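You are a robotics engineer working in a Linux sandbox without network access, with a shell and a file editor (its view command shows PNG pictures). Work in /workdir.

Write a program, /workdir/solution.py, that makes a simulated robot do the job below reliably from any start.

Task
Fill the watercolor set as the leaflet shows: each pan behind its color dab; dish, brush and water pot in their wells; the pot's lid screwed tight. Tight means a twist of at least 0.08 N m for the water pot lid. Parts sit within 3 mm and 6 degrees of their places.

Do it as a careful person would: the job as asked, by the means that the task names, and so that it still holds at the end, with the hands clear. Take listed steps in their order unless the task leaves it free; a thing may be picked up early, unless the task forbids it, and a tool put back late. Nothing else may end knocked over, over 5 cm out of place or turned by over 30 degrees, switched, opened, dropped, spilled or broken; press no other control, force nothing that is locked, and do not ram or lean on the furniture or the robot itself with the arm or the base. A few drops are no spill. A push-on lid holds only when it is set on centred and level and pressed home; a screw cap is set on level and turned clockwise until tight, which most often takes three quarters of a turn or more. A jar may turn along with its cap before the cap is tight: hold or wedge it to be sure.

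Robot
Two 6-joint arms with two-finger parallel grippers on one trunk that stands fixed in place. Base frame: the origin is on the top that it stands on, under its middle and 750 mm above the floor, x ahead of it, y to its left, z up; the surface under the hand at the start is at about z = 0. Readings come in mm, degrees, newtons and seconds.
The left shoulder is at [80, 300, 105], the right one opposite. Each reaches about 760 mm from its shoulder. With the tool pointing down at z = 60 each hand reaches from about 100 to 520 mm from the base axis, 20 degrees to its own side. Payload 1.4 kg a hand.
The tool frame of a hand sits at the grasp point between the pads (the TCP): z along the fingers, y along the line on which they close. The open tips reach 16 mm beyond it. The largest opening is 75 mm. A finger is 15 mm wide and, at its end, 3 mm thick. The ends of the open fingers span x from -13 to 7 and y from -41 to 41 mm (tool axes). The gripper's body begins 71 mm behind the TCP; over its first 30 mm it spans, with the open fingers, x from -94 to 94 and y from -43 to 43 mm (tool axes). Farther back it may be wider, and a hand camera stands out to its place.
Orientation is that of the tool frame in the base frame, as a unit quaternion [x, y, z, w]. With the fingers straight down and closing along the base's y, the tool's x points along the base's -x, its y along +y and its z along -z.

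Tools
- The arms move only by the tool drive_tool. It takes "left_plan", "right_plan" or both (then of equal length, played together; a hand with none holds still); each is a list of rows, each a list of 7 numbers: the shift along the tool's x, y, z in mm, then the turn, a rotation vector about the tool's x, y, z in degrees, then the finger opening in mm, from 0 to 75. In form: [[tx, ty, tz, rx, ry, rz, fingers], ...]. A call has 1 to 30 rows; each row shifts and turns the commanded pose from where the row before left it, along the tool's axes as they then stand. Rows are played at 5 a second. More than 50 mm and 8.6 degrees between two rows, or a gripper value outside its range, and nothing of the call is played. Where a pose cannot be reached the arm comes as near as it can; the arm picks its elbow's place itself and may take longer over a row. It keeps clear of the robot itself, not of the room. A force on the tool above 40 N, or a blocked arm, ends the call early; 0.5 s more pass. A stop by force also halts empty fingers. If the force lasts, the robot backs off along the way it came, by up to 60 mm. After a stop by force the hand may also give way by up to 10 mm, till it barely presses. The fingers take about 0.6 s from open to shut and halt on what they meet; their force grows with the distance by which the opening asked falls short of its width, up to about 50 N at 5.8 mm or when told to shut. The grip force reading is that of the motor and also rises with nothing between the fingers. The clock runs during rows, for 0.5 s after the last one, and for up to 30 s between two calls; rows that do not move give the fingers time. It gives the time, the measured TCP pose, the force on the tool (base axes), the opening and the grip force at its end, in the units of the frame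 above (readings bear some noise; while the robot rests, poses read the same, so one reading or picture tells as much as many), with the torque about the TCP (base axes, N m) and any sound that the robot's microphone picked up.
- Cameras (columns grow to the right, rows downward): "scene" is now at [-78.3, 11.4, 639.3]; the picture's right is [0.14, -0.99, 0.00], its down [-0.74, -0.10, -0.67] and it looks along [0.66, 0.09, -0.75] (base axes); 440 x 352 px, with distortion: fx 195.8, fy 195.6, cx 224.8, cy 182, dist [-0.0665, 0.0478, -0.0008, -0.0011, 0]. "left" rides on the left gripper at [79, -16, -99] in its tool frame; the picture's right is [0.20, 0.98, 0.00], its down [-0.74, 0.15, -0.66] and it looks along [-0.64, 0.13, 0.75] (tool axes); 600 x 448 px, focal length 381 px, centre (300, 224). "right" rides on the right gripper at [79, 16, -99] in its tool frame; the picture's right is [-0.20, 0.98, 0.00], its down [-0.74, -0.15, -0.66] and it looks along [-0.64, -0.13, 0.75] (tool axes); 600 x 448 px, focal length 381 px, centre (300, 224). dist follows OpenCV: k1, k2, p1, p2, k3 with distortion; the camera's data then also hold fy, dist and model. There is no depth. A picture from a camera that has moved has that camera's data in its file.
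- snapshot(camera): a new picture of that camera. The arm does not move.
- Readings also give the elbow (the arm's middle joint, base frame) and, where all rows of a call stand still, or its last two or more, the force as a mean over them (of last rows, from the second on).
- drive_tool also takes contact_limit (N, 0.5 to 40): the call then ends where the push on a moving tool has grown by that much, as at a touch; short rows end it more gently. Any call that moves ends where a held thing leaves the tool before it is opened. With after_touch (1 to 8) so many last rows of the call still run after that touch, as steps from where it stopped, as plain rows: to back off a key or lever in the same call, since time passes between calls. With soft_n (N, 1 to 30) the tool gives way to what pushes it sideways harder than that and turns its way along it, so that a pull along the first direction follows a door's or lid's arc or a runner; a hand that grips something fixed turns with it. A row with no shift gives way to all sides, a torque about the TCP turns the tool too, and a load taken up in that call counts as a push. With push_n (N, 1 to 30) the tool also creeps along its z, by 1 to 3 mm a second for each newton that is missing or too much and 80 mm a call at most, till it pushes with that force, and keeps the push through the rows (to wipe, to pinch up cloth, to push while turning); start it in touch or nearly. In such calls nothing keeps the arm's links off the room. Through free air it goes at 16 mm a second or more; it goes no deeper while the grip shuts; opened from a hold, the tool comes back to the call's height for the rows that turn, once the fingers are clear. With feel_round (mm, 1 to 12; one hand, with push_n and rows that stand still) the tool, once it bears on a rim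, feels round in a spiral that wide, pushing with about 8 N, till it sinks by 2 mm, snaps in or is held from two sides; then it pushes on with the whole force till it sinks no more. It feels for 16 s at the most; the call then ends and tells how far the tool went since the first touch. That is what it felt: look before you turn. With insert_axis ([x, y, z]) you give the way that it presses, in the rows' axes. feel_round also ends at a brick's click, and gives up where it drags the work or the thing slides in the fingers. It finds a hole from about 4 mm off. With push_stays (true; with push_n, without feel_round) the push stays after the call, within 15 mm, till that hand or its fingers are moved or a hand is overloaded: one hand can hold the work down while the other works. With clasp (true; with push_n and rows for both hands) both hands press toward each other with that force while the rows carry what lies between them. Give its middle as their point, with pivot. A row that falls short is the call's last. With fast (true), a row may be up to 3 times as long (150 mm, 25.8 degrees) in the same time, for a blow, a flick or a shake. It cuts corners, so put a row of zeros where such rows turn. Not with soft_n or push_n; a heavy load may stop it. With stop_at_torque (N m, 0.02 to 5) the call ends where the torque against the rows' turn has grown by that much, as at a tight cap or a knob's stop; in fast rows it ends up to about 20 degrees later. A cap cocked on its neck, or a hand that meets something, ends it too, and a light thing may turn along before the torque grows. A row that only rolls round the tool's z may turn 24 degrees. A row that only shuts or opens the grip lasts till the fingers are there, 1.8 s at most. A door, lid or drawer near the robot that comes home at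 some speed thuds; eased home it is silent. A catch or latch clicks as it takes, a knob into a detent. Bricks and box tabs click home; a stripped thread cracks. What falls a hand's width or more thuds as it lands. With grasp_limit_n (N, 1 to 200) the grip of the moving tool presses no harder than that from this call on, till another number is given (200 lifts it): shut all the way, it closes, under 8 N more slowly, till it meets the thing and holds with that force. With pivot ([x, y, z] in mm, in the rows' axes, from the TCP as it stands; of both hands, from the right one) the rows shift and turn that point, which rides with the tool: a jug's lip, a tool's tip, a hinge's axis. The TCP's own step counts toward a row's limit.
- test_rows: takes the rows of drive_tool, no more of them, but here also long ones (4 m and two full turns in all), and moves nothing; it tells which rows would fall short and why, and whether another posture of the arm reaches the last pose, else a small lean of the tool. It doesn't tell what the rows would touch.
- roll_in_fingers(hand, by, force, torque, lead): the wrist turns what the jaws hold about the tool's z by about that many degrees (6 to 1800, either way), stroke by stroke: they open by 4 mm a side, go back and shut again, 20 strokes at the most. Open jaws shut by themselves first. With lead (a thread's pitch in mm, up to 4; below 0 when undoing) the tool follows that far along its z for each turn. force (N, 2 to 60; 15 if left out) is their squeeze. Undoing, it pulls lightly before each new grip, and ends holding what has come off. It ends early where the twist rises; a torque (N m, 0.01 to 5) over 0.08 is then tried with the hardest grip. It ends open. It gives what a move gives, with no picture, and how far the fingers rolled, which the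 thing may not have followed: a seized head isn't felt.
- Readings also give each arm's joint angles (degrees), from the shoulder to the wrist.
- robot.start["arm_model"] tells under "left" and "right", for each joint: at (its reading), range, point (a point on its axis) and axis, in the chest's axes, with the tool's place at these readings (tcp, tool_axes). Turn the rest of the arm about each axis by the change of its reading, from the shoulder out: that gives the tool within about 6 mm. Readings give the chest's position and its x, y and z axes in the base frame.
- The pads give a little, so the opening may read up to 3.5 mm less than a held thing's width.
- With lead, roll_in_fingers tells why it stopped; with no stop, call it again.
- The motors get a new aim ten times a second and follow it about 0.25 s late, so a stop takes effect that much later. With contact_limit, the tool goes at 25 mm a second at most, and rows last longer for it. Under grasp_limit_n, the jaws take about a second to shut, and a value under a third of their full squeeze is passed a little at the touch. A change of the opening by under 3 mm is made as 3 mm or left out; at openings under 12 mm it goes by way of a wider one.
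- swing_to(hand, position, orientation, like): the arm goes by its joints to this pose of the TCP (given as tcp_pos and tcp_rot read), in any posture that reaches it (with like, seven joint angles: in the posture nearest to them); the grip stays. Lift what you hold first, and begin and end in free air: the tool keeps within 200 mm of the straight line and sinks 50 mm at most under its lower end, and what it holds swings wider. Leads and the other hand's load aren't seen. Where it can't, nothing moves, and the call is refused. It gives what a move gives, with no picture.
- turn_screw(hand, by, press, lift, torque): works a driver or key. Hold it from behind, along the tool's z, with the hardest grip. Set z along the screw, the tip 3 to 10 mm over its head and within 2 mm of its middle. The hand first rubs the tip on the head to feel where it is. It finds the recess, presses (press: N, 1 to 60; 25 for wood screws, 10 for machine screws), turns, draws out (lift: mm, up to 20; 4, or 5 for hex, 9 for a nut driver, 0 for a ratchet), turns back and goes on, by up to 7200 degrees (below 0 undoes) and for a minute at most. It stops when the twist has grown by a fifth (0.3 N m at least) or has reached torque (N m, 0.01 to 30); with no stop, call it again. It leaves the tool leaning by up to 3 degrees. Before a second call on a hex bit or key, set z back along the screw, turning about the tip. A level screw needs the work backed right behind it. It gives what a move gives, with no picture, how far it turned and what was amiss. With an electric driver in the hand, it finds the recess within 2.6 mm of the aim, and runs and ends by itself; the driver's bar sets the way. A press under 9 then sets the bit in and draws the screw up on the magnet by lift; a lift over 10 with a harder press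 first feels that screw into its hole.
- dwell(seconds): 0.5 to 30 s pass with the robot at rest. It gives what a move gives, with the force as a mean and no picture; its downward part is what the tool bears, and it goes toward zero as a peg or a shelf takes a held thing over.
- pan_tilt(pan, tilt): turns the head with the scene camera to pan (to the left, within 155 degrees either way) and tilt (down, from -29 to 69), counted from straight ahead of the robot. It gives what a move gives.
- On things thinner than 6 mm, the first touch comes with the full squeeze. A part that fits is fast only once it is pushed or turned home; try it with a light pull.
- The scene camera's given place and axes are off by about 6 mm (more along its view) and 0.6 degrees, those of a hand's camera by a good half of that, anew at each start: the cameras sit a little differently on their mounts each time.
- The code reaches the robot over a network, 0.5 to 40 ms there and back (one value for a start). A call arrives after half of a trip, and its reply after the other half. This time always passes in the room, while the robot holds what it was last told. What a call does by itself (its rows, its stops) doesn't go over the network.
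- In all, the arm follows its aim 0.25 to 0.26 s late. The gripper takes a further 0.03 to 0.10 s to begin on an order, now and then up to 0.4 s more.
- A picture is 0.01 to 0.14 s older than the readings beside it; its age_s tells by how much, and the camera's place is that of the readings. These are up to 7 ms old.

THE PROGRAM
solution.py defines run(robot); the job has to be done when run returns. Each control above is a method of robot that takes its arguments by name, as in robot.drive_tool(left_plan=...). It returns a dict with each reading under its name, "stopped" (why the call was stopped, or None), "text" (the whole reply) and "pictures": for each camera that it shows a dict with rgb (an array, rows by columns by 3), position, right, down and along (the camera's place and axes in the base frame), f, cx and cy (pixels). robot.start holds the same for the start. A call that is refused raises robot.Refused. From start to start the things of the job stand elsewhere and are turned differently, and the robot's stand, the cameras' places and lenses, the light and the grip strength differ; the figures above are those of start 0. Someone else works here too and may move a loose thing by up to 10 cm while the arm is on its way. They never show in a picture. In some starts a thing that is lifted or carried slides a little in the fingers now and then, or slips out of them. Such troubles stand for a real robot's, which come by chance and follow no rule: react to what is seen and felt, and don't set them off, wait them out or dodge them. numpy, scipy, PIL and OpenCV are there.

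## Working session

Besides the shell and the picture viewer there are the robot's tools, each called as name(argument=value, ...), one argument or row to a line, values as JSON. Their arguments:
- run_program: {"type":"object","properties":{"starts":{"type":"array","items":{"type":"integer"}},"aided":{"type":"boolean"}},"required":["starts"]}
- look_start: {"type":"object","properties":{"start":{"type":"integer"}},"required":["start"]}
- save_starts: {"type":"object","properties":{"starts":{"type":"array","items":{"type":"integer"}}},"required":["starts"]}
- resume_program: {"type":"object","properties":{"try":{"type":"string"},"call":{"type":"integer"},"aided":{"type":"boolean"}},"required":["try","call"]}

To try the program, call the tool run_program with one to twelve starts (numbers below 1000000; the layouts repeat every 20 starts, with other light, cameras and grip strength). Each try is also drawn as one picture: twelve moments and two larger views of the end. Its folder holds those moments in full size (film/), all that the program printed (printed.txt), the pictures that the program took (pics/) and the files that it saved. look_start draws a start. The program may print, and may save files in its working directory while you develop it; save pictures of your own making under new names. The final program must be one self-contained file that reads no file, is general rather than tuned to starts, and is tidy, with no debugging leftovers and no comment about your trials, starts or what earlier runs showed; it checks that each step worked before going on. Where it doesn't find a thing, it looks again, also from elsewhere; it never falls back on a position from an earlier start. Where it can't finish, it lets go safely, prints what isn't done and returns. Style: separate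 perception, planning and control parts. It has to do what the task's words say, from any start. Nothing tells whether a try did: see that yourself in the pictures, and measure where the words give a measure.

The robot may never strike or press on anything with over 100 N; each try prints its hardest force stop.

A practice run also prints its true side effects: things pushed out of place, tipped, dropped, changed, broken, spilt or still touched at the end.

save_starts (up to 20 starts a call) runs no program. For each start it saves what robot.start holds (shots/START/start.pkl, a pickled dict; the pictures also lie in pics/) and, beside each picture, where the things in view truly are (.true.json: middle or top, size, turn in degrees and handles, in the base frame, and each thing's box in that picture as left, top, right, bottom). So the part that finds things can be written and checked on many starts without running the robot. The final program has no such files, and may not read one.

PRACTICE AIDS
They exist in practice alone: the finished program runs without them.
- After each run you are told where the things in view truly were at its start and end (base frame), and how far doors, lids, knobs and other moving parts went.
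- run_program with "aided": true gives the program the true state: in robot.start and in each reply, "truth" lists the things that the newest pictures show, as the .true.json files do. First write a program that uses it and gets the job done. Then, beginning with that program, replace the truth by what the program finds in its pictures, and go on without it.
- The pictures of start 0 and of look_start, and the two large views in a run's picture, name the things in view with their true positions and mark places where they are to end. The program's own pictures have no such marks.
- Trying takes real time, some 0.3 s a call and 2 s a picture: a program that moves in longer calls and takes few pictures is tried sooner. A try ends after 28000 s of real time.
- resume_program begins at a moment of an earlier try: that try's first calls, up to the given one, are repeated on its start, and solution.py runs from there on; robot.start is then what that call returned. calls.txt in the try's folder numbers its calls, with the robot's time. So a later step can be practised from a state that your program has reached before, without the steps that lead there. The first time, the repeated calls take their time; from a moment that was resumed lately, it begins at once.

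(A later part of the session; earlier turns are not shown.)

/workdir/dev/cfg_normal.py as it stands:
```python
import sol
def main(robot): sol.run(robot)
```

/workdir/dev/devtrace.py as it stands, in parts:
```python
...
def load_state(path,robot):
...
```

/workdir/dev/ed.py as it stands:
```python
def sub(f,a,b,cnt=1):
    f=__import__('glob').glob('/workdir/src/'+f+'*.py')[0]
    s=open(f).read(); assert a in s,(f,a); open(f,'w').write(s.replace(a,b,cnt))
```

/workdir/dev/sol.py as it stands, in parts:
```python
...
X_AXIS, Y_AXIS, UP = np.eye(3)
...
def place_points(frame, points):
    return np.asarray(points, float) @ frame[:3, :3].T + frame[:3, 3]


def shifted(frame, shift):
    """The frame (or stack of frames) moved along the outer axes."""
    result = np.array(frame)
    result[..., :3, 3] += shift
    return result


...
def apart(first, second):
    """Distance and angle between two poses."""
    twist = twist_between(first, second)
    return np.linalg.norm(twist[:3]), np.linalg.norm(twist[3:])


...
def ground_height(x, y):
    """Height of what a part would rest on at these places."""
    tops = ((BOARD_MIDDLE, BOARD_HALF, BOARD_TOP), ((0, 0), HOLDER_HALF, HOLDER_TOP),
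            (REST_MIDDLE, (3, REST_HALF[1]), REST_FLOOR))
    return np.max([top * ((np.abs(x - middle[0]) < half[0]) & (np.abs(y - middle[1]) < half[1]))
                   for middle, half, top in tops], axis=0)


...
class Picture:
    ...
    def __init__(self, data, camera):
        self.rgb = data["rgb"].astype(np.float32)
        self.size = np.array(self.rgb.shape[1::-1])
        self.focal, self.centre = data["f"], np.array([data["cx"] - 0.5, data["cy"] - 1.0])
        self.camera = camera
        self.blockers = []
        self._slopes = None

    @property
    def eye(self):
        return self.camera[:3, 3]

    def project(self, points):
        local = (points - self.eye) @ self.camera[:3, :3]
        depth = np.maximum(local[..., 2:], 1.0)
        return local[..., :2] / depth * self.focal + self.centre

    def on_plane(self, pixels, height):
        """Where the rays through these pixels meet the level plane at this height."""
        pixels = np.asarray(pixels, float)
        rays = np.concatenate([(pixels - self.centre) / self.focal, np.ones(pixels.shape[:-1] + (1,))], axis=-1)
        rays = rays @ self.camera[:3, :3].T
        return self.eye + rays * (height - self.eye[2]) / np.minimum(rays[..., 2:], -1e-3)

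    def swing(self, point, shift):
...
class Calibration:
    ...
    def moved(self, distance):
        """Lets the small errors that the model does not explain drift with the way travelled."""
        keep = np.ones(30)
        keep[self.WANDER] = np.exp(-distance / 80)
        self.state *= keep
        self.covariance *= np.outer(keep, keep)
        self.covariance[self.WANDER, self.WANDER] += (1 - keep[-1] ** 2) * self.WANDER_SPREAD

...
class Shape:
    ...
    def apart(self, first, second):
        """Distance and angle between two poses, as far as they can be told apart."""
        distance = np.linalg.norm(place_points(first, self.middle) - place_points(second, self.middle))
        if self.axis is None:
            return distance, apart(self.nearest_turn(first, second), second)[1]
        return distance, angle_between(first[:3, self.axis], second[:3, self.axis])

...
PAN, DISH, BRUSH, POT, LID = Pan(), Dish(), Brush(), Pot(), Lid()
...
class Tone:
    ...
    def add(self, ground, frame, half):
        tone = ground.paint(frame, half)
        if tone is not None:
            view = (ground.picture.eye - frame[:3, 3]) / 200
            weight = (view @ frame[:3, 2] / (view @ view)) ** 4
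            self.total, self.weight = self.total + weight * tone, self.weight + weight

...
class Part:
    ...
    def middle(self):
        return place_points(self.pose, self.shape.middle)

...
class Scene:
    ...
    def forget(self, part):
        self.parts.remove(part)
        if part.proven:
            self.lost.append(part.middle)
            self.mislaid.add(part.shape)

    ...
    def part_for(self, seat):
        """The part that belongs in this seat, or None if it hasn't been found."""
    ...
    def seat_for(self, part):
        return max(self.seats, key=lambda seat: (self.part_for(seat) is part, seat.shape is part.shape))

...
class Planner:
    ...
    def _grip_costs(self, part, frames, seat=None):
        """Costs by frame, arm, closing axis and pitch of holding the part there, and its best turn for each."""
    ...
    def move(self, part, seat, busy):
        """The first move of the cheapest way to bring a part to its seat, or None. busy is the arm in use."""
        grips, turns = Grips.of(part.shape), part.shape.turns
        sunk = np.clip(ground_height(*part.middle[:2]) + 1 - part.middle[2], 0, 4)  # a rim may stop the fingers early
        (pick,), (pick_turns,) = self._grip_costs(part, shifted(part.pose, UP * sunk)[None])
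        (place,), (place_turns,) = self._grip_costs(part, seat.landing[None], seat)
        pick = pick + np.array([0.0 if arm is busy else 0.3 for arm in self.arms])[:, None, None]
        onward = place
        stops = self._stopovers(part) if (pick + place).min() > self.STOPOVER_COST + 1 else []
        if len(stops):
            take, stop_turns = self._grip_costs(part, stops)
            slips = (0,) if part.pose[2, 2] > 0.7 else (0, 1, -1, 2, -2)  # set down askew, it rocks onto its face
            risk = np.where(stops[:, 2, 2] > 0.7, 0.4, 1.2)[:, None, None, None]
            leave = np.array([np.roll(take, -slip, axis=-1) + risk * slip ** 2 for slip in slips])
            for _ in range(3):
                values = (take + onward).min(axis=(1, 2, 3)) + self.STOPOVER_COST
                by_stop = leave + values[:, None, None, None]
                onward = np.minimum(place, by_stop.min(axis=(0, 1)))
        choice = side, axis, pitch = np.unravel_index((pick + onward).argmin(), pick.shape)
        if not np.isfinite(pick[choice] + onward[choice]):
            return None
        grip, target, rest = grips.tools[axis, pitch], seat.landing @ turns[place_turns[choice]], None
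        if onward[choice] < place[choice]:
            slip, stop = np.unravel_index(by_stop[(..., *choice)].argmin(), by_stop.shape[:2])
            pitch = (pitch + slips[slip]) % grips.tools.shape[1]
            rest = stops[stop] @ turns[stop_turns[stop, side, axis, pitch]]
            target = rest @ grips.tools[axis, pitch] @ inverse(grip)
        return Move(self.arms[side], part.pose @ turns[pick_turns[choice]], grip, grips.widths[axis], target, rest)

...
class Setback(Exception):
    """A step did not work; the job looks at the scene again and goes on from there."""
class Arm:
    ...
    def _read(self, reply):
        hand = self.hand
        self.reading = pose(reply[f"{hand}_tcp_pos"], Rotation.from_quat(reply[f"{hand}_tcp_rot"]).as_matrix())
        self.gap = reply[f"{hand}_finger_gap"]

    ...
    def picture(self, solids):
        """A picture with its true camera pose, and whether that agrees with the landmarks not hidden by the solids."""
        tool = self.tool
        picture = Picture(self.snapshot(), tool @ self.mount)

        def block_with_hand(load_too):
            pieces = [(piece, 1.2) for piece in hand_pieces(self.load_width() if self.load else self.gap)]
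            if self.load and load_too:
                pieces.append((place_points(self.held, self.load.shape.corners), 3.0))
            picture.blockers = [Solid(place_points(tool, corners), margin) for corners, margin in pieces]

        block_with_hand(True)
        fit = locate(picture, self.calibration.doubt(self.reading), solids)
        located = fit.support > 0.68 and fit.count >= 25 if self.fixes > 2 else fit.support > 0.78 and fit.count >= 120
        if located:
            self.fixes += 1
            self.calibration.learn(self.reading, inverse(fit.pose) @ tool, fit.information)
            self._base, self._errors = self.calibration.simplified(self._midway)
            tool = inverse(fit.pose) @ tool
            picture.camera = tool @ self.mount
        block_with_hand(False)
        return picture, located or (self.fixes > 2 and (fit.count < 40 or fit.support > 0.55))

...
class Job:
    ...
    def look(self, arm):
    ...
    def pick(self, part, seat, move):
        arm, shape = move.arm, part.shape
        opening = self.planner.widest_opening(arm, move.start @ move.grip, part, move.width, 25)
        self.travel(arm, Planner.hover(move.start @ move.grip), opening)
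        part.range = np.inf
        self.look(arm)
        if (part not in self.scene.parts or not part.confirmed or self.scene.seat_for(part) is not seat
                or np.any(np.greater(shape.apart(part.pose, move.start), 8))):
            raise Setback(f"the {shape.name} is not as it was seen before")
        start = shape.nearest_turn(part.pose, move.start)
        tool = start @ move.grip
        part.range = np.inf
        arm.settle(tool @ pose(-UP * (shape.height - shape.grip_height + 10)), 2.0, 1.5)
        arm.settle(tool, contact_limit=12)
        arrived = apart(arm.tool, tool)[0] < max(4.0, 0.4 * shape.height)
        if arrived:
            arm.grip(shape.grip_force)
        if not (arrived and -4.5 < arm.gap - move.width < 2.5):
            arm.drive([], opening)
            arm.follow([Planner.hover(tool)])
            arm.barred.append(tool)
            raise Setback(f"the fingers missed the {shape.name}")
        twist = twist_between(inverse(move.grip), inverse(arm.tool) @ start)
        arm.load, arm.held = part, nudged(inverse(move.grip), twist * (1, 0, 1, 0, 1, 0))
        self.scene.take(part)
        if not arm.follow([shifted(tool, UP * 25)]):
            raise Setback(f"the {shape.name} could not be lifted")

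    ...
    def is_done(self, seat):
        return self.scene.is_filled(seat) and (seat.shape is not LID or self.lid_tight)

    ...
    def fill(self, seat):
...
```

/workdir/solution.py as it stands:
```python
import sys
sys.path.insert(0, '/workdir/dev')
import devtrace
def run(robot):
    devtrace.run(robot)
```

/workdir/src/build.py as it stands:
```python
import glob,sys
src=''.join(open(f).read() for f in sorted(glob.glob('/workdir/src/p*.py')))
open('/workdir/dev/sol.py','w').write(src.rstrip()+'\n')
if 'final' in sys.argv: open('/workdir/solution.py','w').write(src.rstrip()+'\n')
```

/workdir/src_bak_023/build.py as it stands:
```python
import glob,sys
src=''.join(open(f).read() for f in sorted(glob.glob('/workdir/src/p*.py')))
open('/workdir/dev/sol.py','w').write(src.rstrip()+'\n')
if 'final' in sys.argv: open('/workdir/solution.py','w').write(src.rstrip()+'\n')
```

```bash
cd /workdir/dev; python3 - <<'E'
from ed import sub
sub('p5', """    @property
    def corners(self):
        return place_points(self.pose, self.shape.corners)
""", """    @property
    def corners(self):
        return place_points(self.pose, self.shape.corners)

    @property
    def sunk(self):
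        \"\"\"How much earlier than usual the rim of a well may stop the fingers that come to take the part.\"\"\"
        return np.clip(ground_height(*self.middle[:2]) + 1 - self.middle[2], 0, 4)
""")
sub('p6', """        sunk = np.clip(ground_height(*part.middle[:2]) + 1 - part.middle[2], 0, 4)  # a rim may stop the fingers early
        (pick,), (pick_turns,) = self._grip_costs(part, shifted(part.pose, UP * sunk)[None])
""", """        (pick,), (pick_turns,) = self._grip_costs(part, shifted(part.pose, UP * part.sunk)[None])
""")
sub('p8', """        self.look(arm)
        if (part not in self.scene.parts or not part.confirmed or self.scene.seat_for(part) is not seat
                or np.any(np.greater(shape.apart(part.pose, move.start), 8))):
""", """        self.look(arm)
        if part in self.scene.parts and not part.confirmed:
            arm.barred.append(move.start @ move.grip)
            raise Setback(f"the {shape.name} cannot be made out from there")
        if (part not in self.scene.parts or self.scene.seat_for(part) is not seat
                or np.any(np.greater(shape.apart(part.pose, move.start), 8))):
""")
sub('p8', """< max(4.0, 0.4 * shape.height)
""", """< max(4.0, 0.4 * shape.height) + part.sunk
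""")
sub('p7', """        located = fit.support > 0.68 and fit.count >= 25 if self.fixes > 2 else fit.support > 0.78 and fit.count >= 120
""", """        if self.fixes > 2:
            located = fit.support > (0.68 if fit.count >= 25 else 0.9)
        else:
            located = fit.support > 0.78 and fit.count >= 120
""")
E
cd ..; python3 src/build.py; grep -n "class Fit" -A22 dev/sol.py | head -60; grep -n "def fit_edges" -A62 dev/sol.py; grep -n "load_state" dev/*.py | head
```

```text
370:class Fit(NamedTuple):
371-    pose: np.ndarray
372-    information: np.ndarray  # what the pictures alone tell about a twist of the pose
373-    support: float           # share of the visible edge points that lie on an edge
374-    weakest: float           # the same share among the edges that face the least supported way
375-    count: int               # how many edge points were visible
376-
377-    def merit(self, chance):
378-        """How many more edge points lie on an edge than the share that may do so by chance."""
379-        return (self.support - chance) * self.count
380-
381-
382-def fit_edges(views, start, covariance, reaches=(8, 4, 2), expected=None, swell=0.0):
383-    """Moves a model from start until its edges lie on those in the pictures.
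384-
385-    views holds pairs of a picture and a function that gives the model's edges as seen from a point
386-    of the model's frame. covariance tells how far the pose may lie from expected (or start), and
387-    swell by how many pixels the camera's blur may shift all edges outward or inward.
388-    """
389-    current, expected = start, start if expected is None else expected
390-    prior = np.linalg.inv(covariance)
391-    for reach in reaches:
392-        found = []
382:def fit_edges(views, start, covariance, reaches=(8, 4, 2), expected=None, swell=0.0):
383-    """Moves a model from start until its edges lie on those in the pictures.
384-
385-    views holds pairs of a picture and a function that gives the model's edges as seen from a point
386-    of the model's frame. covariance tells how far the pose may lie from expected (or start), and
387-    swell by how many pixels the camera's blur may shift all edges outward or inward.
388-    """
389-    current, expected = start, start if expected is None else expected
390-    prior = np.linalg.inv(covariance)
391-    for reach in reaches:
392-        found = []
393-        for picture, model in views:
394-            edges = model(place_points(inverse(current), picture.eye))
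395-            edges = edges.select(picture.shows(place_points(current, edges.points)))
396-            if len(edges.points):
397-                pixels, normals = picture.trace(edges.placed(current))
398-                offsets, strengths = picture.crossings(pixels, normals, edges.change, reach)
399-                places = (pixels * normals).sum(axis=1, keepdims=True) + offsets
400-                found.append((picture, edges.points, normals, places, np.clip((strengths - 2) / 10, 0, 1)))
401-        if not found:
402-            return Fit(start, np.zeros((6, 6)), 0.0, 0.0, 0)
403-        for scale in np.maximum(reach / np.linspace(2, 4, 4), 0.6):
404-            rates, misses, trust = map(np.concatenate, zip(*(edge_misses(current, scale, *f) for f in found)))
405-            weights = trust / (1 + (misses / scale) ** 2) ** 2 / (0.7 * scale) ** 2
406-            weighted = (rates - weights @ rates * swell ** 2 / (1 + weights.sum() * swell ** 2)).T * weights
407-            information = weighted @ rates
408-            pull = weighted @ misses + prior @ twist_between(current, expected)
409-            current = nudged(current, np.linalg.solve(information + prior, pull))
410-    support = np.minimum(4 * trust, 1) * np.exp(-(misses / 1.1) ** 2)
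411-    normals = np.concatenate([f[2] for f in found])
412-    alike = normals @ normals.T > 0.85
413-    weakest = np.min((alike @ support + 2 * support.mean()) / (alike.sum(axis=1) + 2))
414-    return Fit(current, information, float(support.mean()), float(weakest), len(misses))
415-
416-
417-def edge_misses(frame, scale, picture, points, normals, places, trust):
418-    """For each edge point: how its pixel follows a twist, and miss and trust of its likeliest crossing."""
419-    points = place_points(frame, points)
420-    misses = places - (picture.project(points) * normals).sum(axis=1, keepdims=True)
421-    choice = np.arange(len(points)), (trust / (1 + (misses / scale) ** 2) ** 2).argmax(axis=1)
422-    local = (points - picture.eye) @ picture.camera[:3, :3]
423-    depth = np.maximum(local[:, 2:], 1.0)
424-    slope = np.c_[normals, -(normals * local[:, :2]).sum(axis=1, keepdims=True) / depth] * picture.focal / depth
425-    slope = slope @ picture.camera[:3, :3].T
426-    return np.c_[slope, np.radians(np.cross(points - frame[:3, 3], slope))], misses[choice], trust[choice]
427-
428-
429-# ======================================================================================
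430-# Perception: where the hands truly are
431-# ======================================================================================
432-
433-class Chain:
434-    """The nominal kinematics of one arm in the base frame: a yaw joint, three pitch joints, a
435-    sideways wrist joint and a roll joint."""
436-    TRUNK = (-63.0, 0.0)
437-    # The camera, the gripper's body, the wrist and the fingers (tool axes), and how near each may come to the columns.
438-    LEAST_DISTANCES = (((83, 0, -134), (65, 65, 75)), ((-32, 0, -80), (128, 125, 140)),
439-                       ((-44, 0, -166), (100, 178, 115)), ((0, 0, -31), (108, 110, 120)))
440-
441-    def __init__(self, model, chest):
442-        used = [i for i, (low, high) in enumerate(model["range"]) if high > low]
443-        self.home, self.limits = np.array(model["at"])[used], np.array(model["range"])[used]
444-        self.points, self.axes = np.array(model["point"])[used] + chest, unit(np.array(model["axis"])[used])
dev/devtrace.py:120:def load_state(path,robot):
dev/t25.py:6:job=devtrace.load_state(f,None); sc=job.scene; rng=np.random.default_rng(int(sys.argv[3]))
dev/t30.py:4:job=devtrace.load_state(f,None)
```

```bash
cd /workdir/dev; cat > cfg_resume.py <<'E'
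# practice only: goes on after a rehearsed drop
import sol, devtrace
from sol import *
from devtrace import log,G
def main(robot):
    which=open('/workdir/dev/resume.txt').read().split()
    job=devtrace.load_state(which[0],robot)
    job.last_visit,job.misleading=None,[]
    for a in job.arms:
        a._read(robot.start); a.aim,a.opening=a.reading,a.gap; a.load=None; a.calibration.moved(500)
    job.busy=job.arms[int(which[2])]
    seat=job.scene.seats[int(which[1])]
    part=job.scene.part_for(seat)
    if part is not None: job.scene.forget(part)
    job.scene.mislaid.add(PAN); job.scene.lost.append(np.array([float(which[3]),float(which[4]),20]))
    for _ in range(2):
        job.fill(seat)
        print('done' if job.is_done(seat) else 'FAILED',seat.name)
        if job.is_done(seat): break
E
cp cfg_resume.py cfg.py; echo "/workdir/runs/039_start153/state_249.pkl 5 1 38 -98" > resume.txt; grep -n "FILL" ../runs/039_start153/log.txt; sed -n '258,264p' ../runs/039_start153/calls.txt | cut -c1-150
```

```text
48:[ 37    74s] FILL pan 1 of the back row
132:[ 80   151s] FILL pan 2 of the back row
165:[101   182s] FILL pan 3 of the back row
305:[196   378s] FILL pan 4 of the back row
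348:[229   459s] FILL pan 5 of the back row
373:[249   498s] FILL pan 6 of the back row
258 518.1 s drive_tool
259 521.9 s drive_tool
260 522.6 s drive_tool
261 525.3 s drive_tool
262 526.4 s drive_tool
263 528.6 s drive_tool
264 528.6 s snapshot
```

resume_program(
  try="039_start153",
  call=261,
  aided=true,
)

```text
start 153: the program ran to its end; ended at 727 s after 82 calls; force stops 0; side effects: none; picture: runs/040_start153/film.png
truly, at the start (base frame, mm): large watercolor pan middle [380.0, 240.0, 19.0], turned -68.0 degrees; large watercolor pan middle [300.0, 240.0, 19.0], turned -77.0 degrees; large watercolor pan middle [300.0, -270.0, 19.0], turned -89.0 degrees; square water pot middle [256.0, -350.0, 33.0], turned 29.0 degrees; large watercolor pan middle [220.0, 110.0, 19.0], turned -99.0 degrees; large watercolor pan middle [370.0, 187.0, 19.0], turned 23.0 degrees; short wash brush middle [409.0, -80.0, 23.0], turned -90.0 degrees; large watercolor pan middle [233.0, -255.0, 19.0], turned -15.0 degrees; large watercolor pan middle [220.0, 175.0, 19.0], turned -94.0 degrees; large watercolor pan middle [220.0, 240.0, 19.0], turned -83.0 degrees; large watercolor pan middle [380.0, -270.0, 19.0], turned -110.0 degrees; large watercolor pan middle [300.0, 110.0, 19.0], turned -110.0 degrees; small mixing dish middle [220.0, -480.0, 20.0], turned 80.0 degrees; large watercolor pan middle [300.0, 175.0, 19.0], turned -102.0 degrees; large watercolor pan middle [380.0, 110.0, 19.0], turned -76.0 degrees; napkin middle [562.0, 327.0, 18.0], its own corners [[598.0, 361.0, 1.0], [642.0, 278.0, 1.0], [567.0, 400.0, 1.0], [527.0, 420.0, 1.0]], 22% lying open
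truly, at the end (base frame, mm): large watercolor pan middle [380.0, 240.0, 19.0], turned -68.0 degrees; large watercolor pan middle [330.0, 32.0, 31.0], turned -90.0 degrees; large watercolor pan middle [331.0, -26.0, 31.0], turned -90.0 degrees; square water pot middle [256.0, -350.0, 33.0], turned 29.0 degrees; large watercolor pan middle [331.0, -55.0, 31.0], turned -90.0 degrees; large watercolor pan middle [330.0, -84.0, 31.0], turned -90.0 degrees; short wash brush middle [409.0, -80.0, 23.0], turned -90.0 degrees; large watercolor pan middle [331.0, -113.0, 31.0], turned 90.0 degrees; large watercolor pan middle [220.0, 175.0, 19.0], turned -94.0 degrees; large watercolor pan middle [220.0, 240.0, 19.0], turned -83.0 degrees; large watercolor pan middle [380.0, -270.0, 19.0], turned -110.0 degrees; large watercolor pan middle [300.0, 110.0, 19.0], turned -110.0 degrees; small mixing dish middle [220.0, -480.0, 20.0], turned 80.0 degrees; large watercolor pan middle [300.0, 175.0, 19.0], turned -102.0 degrees; large watercolor pan middle [330.0, 3.0, 31.0], turned -90.0 degrees; wooden pan holder middle [285.0, -80.0, 21.0], turned -90.0 degrees
pan 6 of the back row: the pan is not as it was seen before
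pan 6 of the back row: the fingers missed the pan
pan 6 of the back row: the fingers missed the pan
done pan 6 of the back row
```

```bash
cd /workdir/dev; echo "/workdir/runs/039_start159/state_37.pkl 0 0 -66 -250" > resume.txt
```

```text
(no output)
```

resume_program(
  try="039_start159",
  call=115,
  aided=true,
)

```text
start 159: the program ran to its end; ended at 415 s after 84 calls; force stops 0; side effects: none; picture: runs/041_start159/film.png
truly, at the start (base frame, mm): large watercolor pan middle [300.0, -20.0, 19.0], turned -89.0 degrees; square water pot middle [321.0, -86.0, 33.0], turned 13.0 degrees; large watercolor pan middle [220.0, 360.0, 19.0], turned -99.0 degrees; large watercolor pan middle [380.0, 425.0, 19.0], turned -110.0 degrees; short wash brush middle [409.0, 170.0, 23.0], turned -90.0 degrees; large watercolor pan middle [204.0, -9.0, 19.0], turned -122.0 degrees; large watercolor pan middle [220.0, 490.0, 19.0], turned -83.0 degrees; large watercolor pan middle [380.0, -20.0, 19.0], turned -110.0 degrees; large watercolor pan middle [300.0, 360.0, 19.0], turned -110.0 degrees; small mixing dish middle [183.0, -133.0, 20.0], turned 28.0 degrees; large watercolor pan middle [380.0, 360.0, 19.0], turned -76.0 degrees; water pot lid middle [317.0, -234.0, 18.0], turned -24.0 degrees; watercolor board middle [305.0, 170.0, 12.0], turned -90.0 degrees; wooden pan holder middle [285.0, 170.0, 21.0], turned -90.0 degrees; watercolor set leaflet middle [570.0, 159.0, 133.0], turned -92.0 degrees; napkin middle [562.0, 577.0, 18.0], its own corners [[598.0, 611.0, 1.0], [642.0, 528.0, 1.0], [567.0, 650.0, 1.0], [527.0, 670.0, 1.0]], 22% lying open
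truly, at the end (base frame, mm): large watercolor pan middle [369.0, 488.0, 19.0], turned 116.0 degrees; large watercolor pan middle [331.0, 282.0, 31.0], turned 90.0 degrees; large watercolor pan middle [300.0, -20.0, 19.0], turned -89.0 degrees; square water pot middle [321.0, -86.0, 33.0], turned 13.0 degrees; large watercolor pan middle [220.0, 360.0, 19.0], turned -99.0 degrees; large watercolor pan middle [380.0, 425.0, 19.0], turned -110.0 degrees; short wash brush middle [409.0, 170.0, 23.0], turned -90.0 degrees; large watercolor pan middle [204.0, -9.0, 19.0], turned -122.0 degrees; large watercolor pan middle [380.0, -20.0, 19.0], turned -110.0 degrees; large watercolor pan middle [300.0, 360.0, 19.0], turned -110.0 degrees; small mixing dish middle [183.0, -133.0, 20.0], turned 28.0 degrees; large watercolor pan middle [300.0, 425.0, 19.0], turned -102.0 degrees; large watercolor pan middle [380.0, 360.0, 19.0], turned -76.0 degrees; water pot lid middle [317.0, -234.0, 18.0], turned -24.0 degrees; wooden pan holder middle [285.0, 170.0, 21.0], turned -90.0 degrees; watercolor board middle [305.0, 170.0, 12.0], turned -90.0 degrees
pan 1 of the back row: the fingers missed the pan
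done pan 1 of the back row
```

```bash
cd /workdir; grep -v "follow" runs/041_start159/log.txt | awk '/PLAN/{f=1} f' | cut -c1-190 | head -60
```

```text
[ 39   332s] PLAN pan 1 of the back row: left w22.0 pan [ -65.7 -250.7   28. ] y-132 t91 ERR[ 1.3 -0.7 -0. ] dy-3.3 tt90 tilt 41->40 rest [ -65. -240.   12.] cpu 1.0
[ 40   338s]    settle 0 calls err [-0.8  0.   0.2 -0.3  0.2  0.2] F [0.8 0.2 0.7]
[ 41   344s]    settle 0 calls err [ 0.2  0.6  0.2  0.1 -0.3 -0.3] F [-0.3  0.1  0.7]
[ 42   344s] look left pic20 at [ -42.1 -222.9   67.8] sup 1.00 n 22 corr [ 0.9 -0.2 -0.6  0.2 -0.1  0.2] cpu 1.7 parts 16
[ 42   344s]      upd pan [ -66.7 -249.    28. ] y52 t90 ERR[ 0.3  1.  -0. ] dy1.0 tt90 r168
[ 42   344s]      upd water pot [  35.9 -255.3   32.3] y13 t0 ERR[-0.1  0.7 -0.7] dy0.1 tt0 r172
[ 43   347s]    settle 1 calls err [ 0.1  0.7  0.5 -0.4 -0.3 -0.3] F [ 0.5  0.2 -0.5]
[ 44   348s]    STOP drive_tool stopped in row 1 (left hand): the force on the tool changed by as much as was asked; the commanded pose now lies on the row's line, as far along as th
[ 44   348s]    settle 1 calls err [ 4.8  6.5  8.4  0.4 -0.2  0.3] F [ 0.1 -0.1 -0.4]
[ 46   350s] RECOVER the fingers missed the pan
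[ 47   354s]    settle 0 calls err [-0.7 -0.7  0.8 -0.6  0.2 -0.2] F [-0.4  1.5 -0.6]
[ 48   354s] look left pic21 at [ -70.3 -240.6  100.6] sup 0.97 n 105 corr [ 0.4  0.  -0.2  0.   0.   0.1] cpu 0.2 parts 16
[ 48   354s]      upd pan [ -66.3 -250.6   27.9] y79 t90 ERR[ 0.7 -0.6 -0.1] dy28.1 tt90 r185
[ 48   354s] PLAN pan 1 of the back row: left w22.0 pan [ -66.3 -250.6   27.9] y79 t90 ERR[ 0.7 -0.6 -0.1] dy28.1 tt90 tilt 40->40 rest [ 35. 300.  12.] cpu 0.9
[ 49   360s]    settle 0 calls err [-0.6 -0.5 -0.1 -0.3 -0.  -0.2] F [-0.1  0.2  1. ]
[ 50   360s] look left pic22 at [ -45.3 -223.1   68.2] sup 1.00 n 24 corr [-0.3 -0.1  0.4 -0.2  0.  -0.1] cpu 0.6 parts 16
[ 50   360s]      upd pan [ -67.8 -250.    27.4] y-134 t93 ERR[-0.8 -0.  -0.6] dy-4.7 tt90 r169
[ 50   360s]      upd pan [ -83.7 -179.4   17.6] y149 t2 ERR[-2.7 -0.4 -1.4] dy1.0 tt0 r135
[ 51   362s]    settle 1 calls err [ 0.2 -1.5 -0.  -0.3  0.  -0.2] F [0.4 0.6 0.3]
[ 53   364s]    settle 2 calls err [ 0.  -1.  -0.5 -0.4  0.3 -0.3] F [ 1.1 -0.2  0.4]
[ 54   366s]    grip gap 21.5
[ 57   380s]    settle 0 calls err [-1.7 -1.  -3.3 -0.  -0.2 -0.2] F [0.1 0.  0.3]
[ 58   380s] look left pic23 at [ 29.4 305.6  44.5] sup 0.00 n 0 corr [0. 0. 0. 0. 0. 0.] cpu 0.2 parts 15
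[ 58   380s]      upd pan [ 83.1 318.9  18.9] y26 t0 ERR[-0.9  0.9 -0.1] dy-0.2 tt0 r153
[ 58   380s]      upd pan [ 14.3 255.6  19. ] y-12 t0 ERR[-0.7  0.6  0. ] dy0.4 tt0 r163
[ 58   380s]      held pan [ 32.6 299.6  32. ] y120 t10 ERR[-1.4  0.6 -1. ] dy-0.4 tt7 d [-0.4  0.2 -0.3 -0.2  0.3  0.1] sup 0.67 n 55
[ 61   384s]    settle 3 calls err [ 0.2  0.1 -0.7  0.1  0.   0. ] F [-0.1  0.   0.2]
[ 62   385s]    settle 1 calls err [ 0.1  0.2  1.1  0.  -0.1  0. ] F [-0.3 -0.3  0.6]
[ 62   385s]    release [-0.6  1.5  1.6  8.7  4.9  0. ]
[ 66   388s] look left pic24 at [ 24.9 319.4  64.5] sup 1.00 n 15 corr [ 0.7 -0.9 -0.2 -0.1 -0.  -0. ] cpu 0.2 parts 16
[ 66   388s]      upd pan [ 83.9 317.9  18.9] y26 t0 ERR[-0.1 -0.1 -0.1] dy-0.2 tt0 r174
[ 66   388s]      upd pan [ 14.9 254.7  19. ] y-12 t0 ERR[-0.1 -0.3  0. ] dy0.3 tt0 r186
[ 66   388s]      upd pan [ 34.6 302.   19. ] y121 t0 ERR[-0.4  0.  -0. ] dy0.5 tt0 r171
[ 66   388s] PLAN pan 1 of the back row: left w22.0 pan [ 34.6 302.   19. ] y121 t0 ERR[-0.4  0.  -0. ] dy0.5 tt0 tilt 0->0 rest None cpu 0.0
[ 67   391s]    settle 0 calls err [-0.  -0.   0.2 -0.5 -0.1 -0.2] F [0.3 0.7 0.5]
[ 68   391s] look left pic25 at [ 34.5 301.9  74.6] sup 1.00 n 31 corr [-0.3  0.1  0.4  0.1  0.   0.1] cpu 0.5 parts 16
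[ 68   391s]      upd pan [ 84.2 317.5  18.9] y26 t0 ERR[ 0.2 -0.5 -0.1] dy-0.4 tt0 r168
[ 68   391s]      upd pan [ 14.8 254.3  18.9] y-12 t0 ERR[-0.2 -0.7 -0.1] dy0.2 tt0 r170
[ 68   391s]      upd pan [ 34.8 301.6  18.9] y120 t0 ERR[-0.2 -0.4 -0.1] dy0.4 tt0 r171
[ 69   393s]    settle 1 calls err [ 0.7 -1.1  1.3 -0.1 -0.  -0.2] F [-0.2 -0.2  0.8]
[ 71   395s]    settle 2 calls err [ 0.  -0.   0.5 -0.2  0.   0.1] F [-0.3 -0.7  0.3]
[ 72   397s]    grip gap 21.5
[ 74   404s]    settle 0 calls err [-0.2  0.8 -2.  -0.1 -0.   0.4] F [-0.8  0.6 -0.7]
[ 75   404s] look left pic26 at [ 45.4 114.   67.6] sup 0.93 n 132 corr [ 0.   1.1  0.   0.1 -0.1  0.2] cpu 0.3 parts 15
[ 75   404s]      upd pan [ 14.7 190.   19. ] y160 t0 ERR[-0.3  0.  -0. ] dy0.3 tt0 r179
[ 75   404s]      held pan [ 46.3 114.2  51.3] y1 t1 ERR[ 0.3  0.2 -0.7] dy-0.3 tt0 d [-0.5  0.2 -0.2 -0.3 -0.7 -0. ] sup 0.78 n 55
[ 78   407s]    settle 3 calls err [ 0.1  0.1 -0.6 -0.  -0.   0.1] F [-0.2 -0.3 -0.3]
[ 80   411s] look left pic27 at [ 45.8 112.3  47.1] sup 0.92 n 124 corr [ 0.2  0.5  0.2 -0.1  0.   0.2] cpu 0.2 parts 15
[ 80   411s]      upd pan [ 14.6 190.1  19. ] y160 t0 ERR[-0.4  0.1 -0. ] dy0.3 tt0 r163
[ 80   411s]      held pan [ 46.1 112.3  31.4] y0 t1 ERR[0.1 0.3 0.4] dy0.0 tt0 d [ 0.4  0.1 -0.6 -1.   0.1 -0.1] sup 0.79 n 46
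[ 80   411s]    release [ 0.1  0.4  0.3  0.8 -0.1 -0. ]
[ 84   415s] look left pic28 at [ 45.5 112.3  84.6] sup 0.93 n 155 corr [ 0.1 -0.2 -0.2  0.1 -0.   0. ] cpu 0.2 parts 16
[ 84   415s]      upd pan [ 46. 112.  31.] y0 t0 ERR[0. 0. 0.] dy0.0 tt0 r169
[ 84   415s] END real 358 cpu 50
```

```bash
cd /workdir; cp dev/cfg_normal.py dev/cfg.py; python3 src/build.py final; cmp solution.py dev/sol.py && echo same; wc -l solution.py; awk 'length>120' solution.py | wc -l; grep -n "open(\|pickle\|truth\|import \|print(" solution.py; python3 -m pyflakes solution.py 2>&1 | head; python3 - <<'E'
import ast,re
src=open('/workdir/solution.py').read()
t=ast.parse(src)
names=set()
for n in ast.walk(t):
    if isinstance(n,(ast.FunctionDef,ast.ClassDef)): names.add(n.name)
    if isinstance(n,ast.Name) and isinstance(n.ctx,ast.Store): names.add(n.id)
    if isinstance(n,ast.Attribute) and isinstance(n.ctx,ast.Store): names.add(n.attr)
print('used once:',[n for n in sorted(names) if len(re.findall(r'\b'+n+r'\b',src))<2])
E
grep -n -i "trial\|start [0-9]\|earlier run\|debug\|todo\|practice" solution.py; cp solution.py dev/final_042.py
```

```text
same
2217 solution.py
0
8:import itertools
9:from dataclasses import dataclass, field
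10:from typing import NamedTuple
12:import cv2
13:import numpy as np
14:from scipy.ndimage import gaussian_filter1d
15:from scipy.optimize import linear_sum_assignment
16:from scipy.spatial import ConvexHull
17:from scipy.spatial.transform import Rotation
1898:            print(f"looking around: {setback}")
2123:                    print(f"freeing the hand: {setback}")
2174:                print(f"{seat.name}: {setback}")
2208:        print("Not done: the holder was not found.")
2214:        print(f"Stopped: {trouble}")
2217:    print(f"Not done: {', '.join(names)}." if names else "The set is filled and the lid is tight.")
python3.13: No module named pyflakes
used once: []
```

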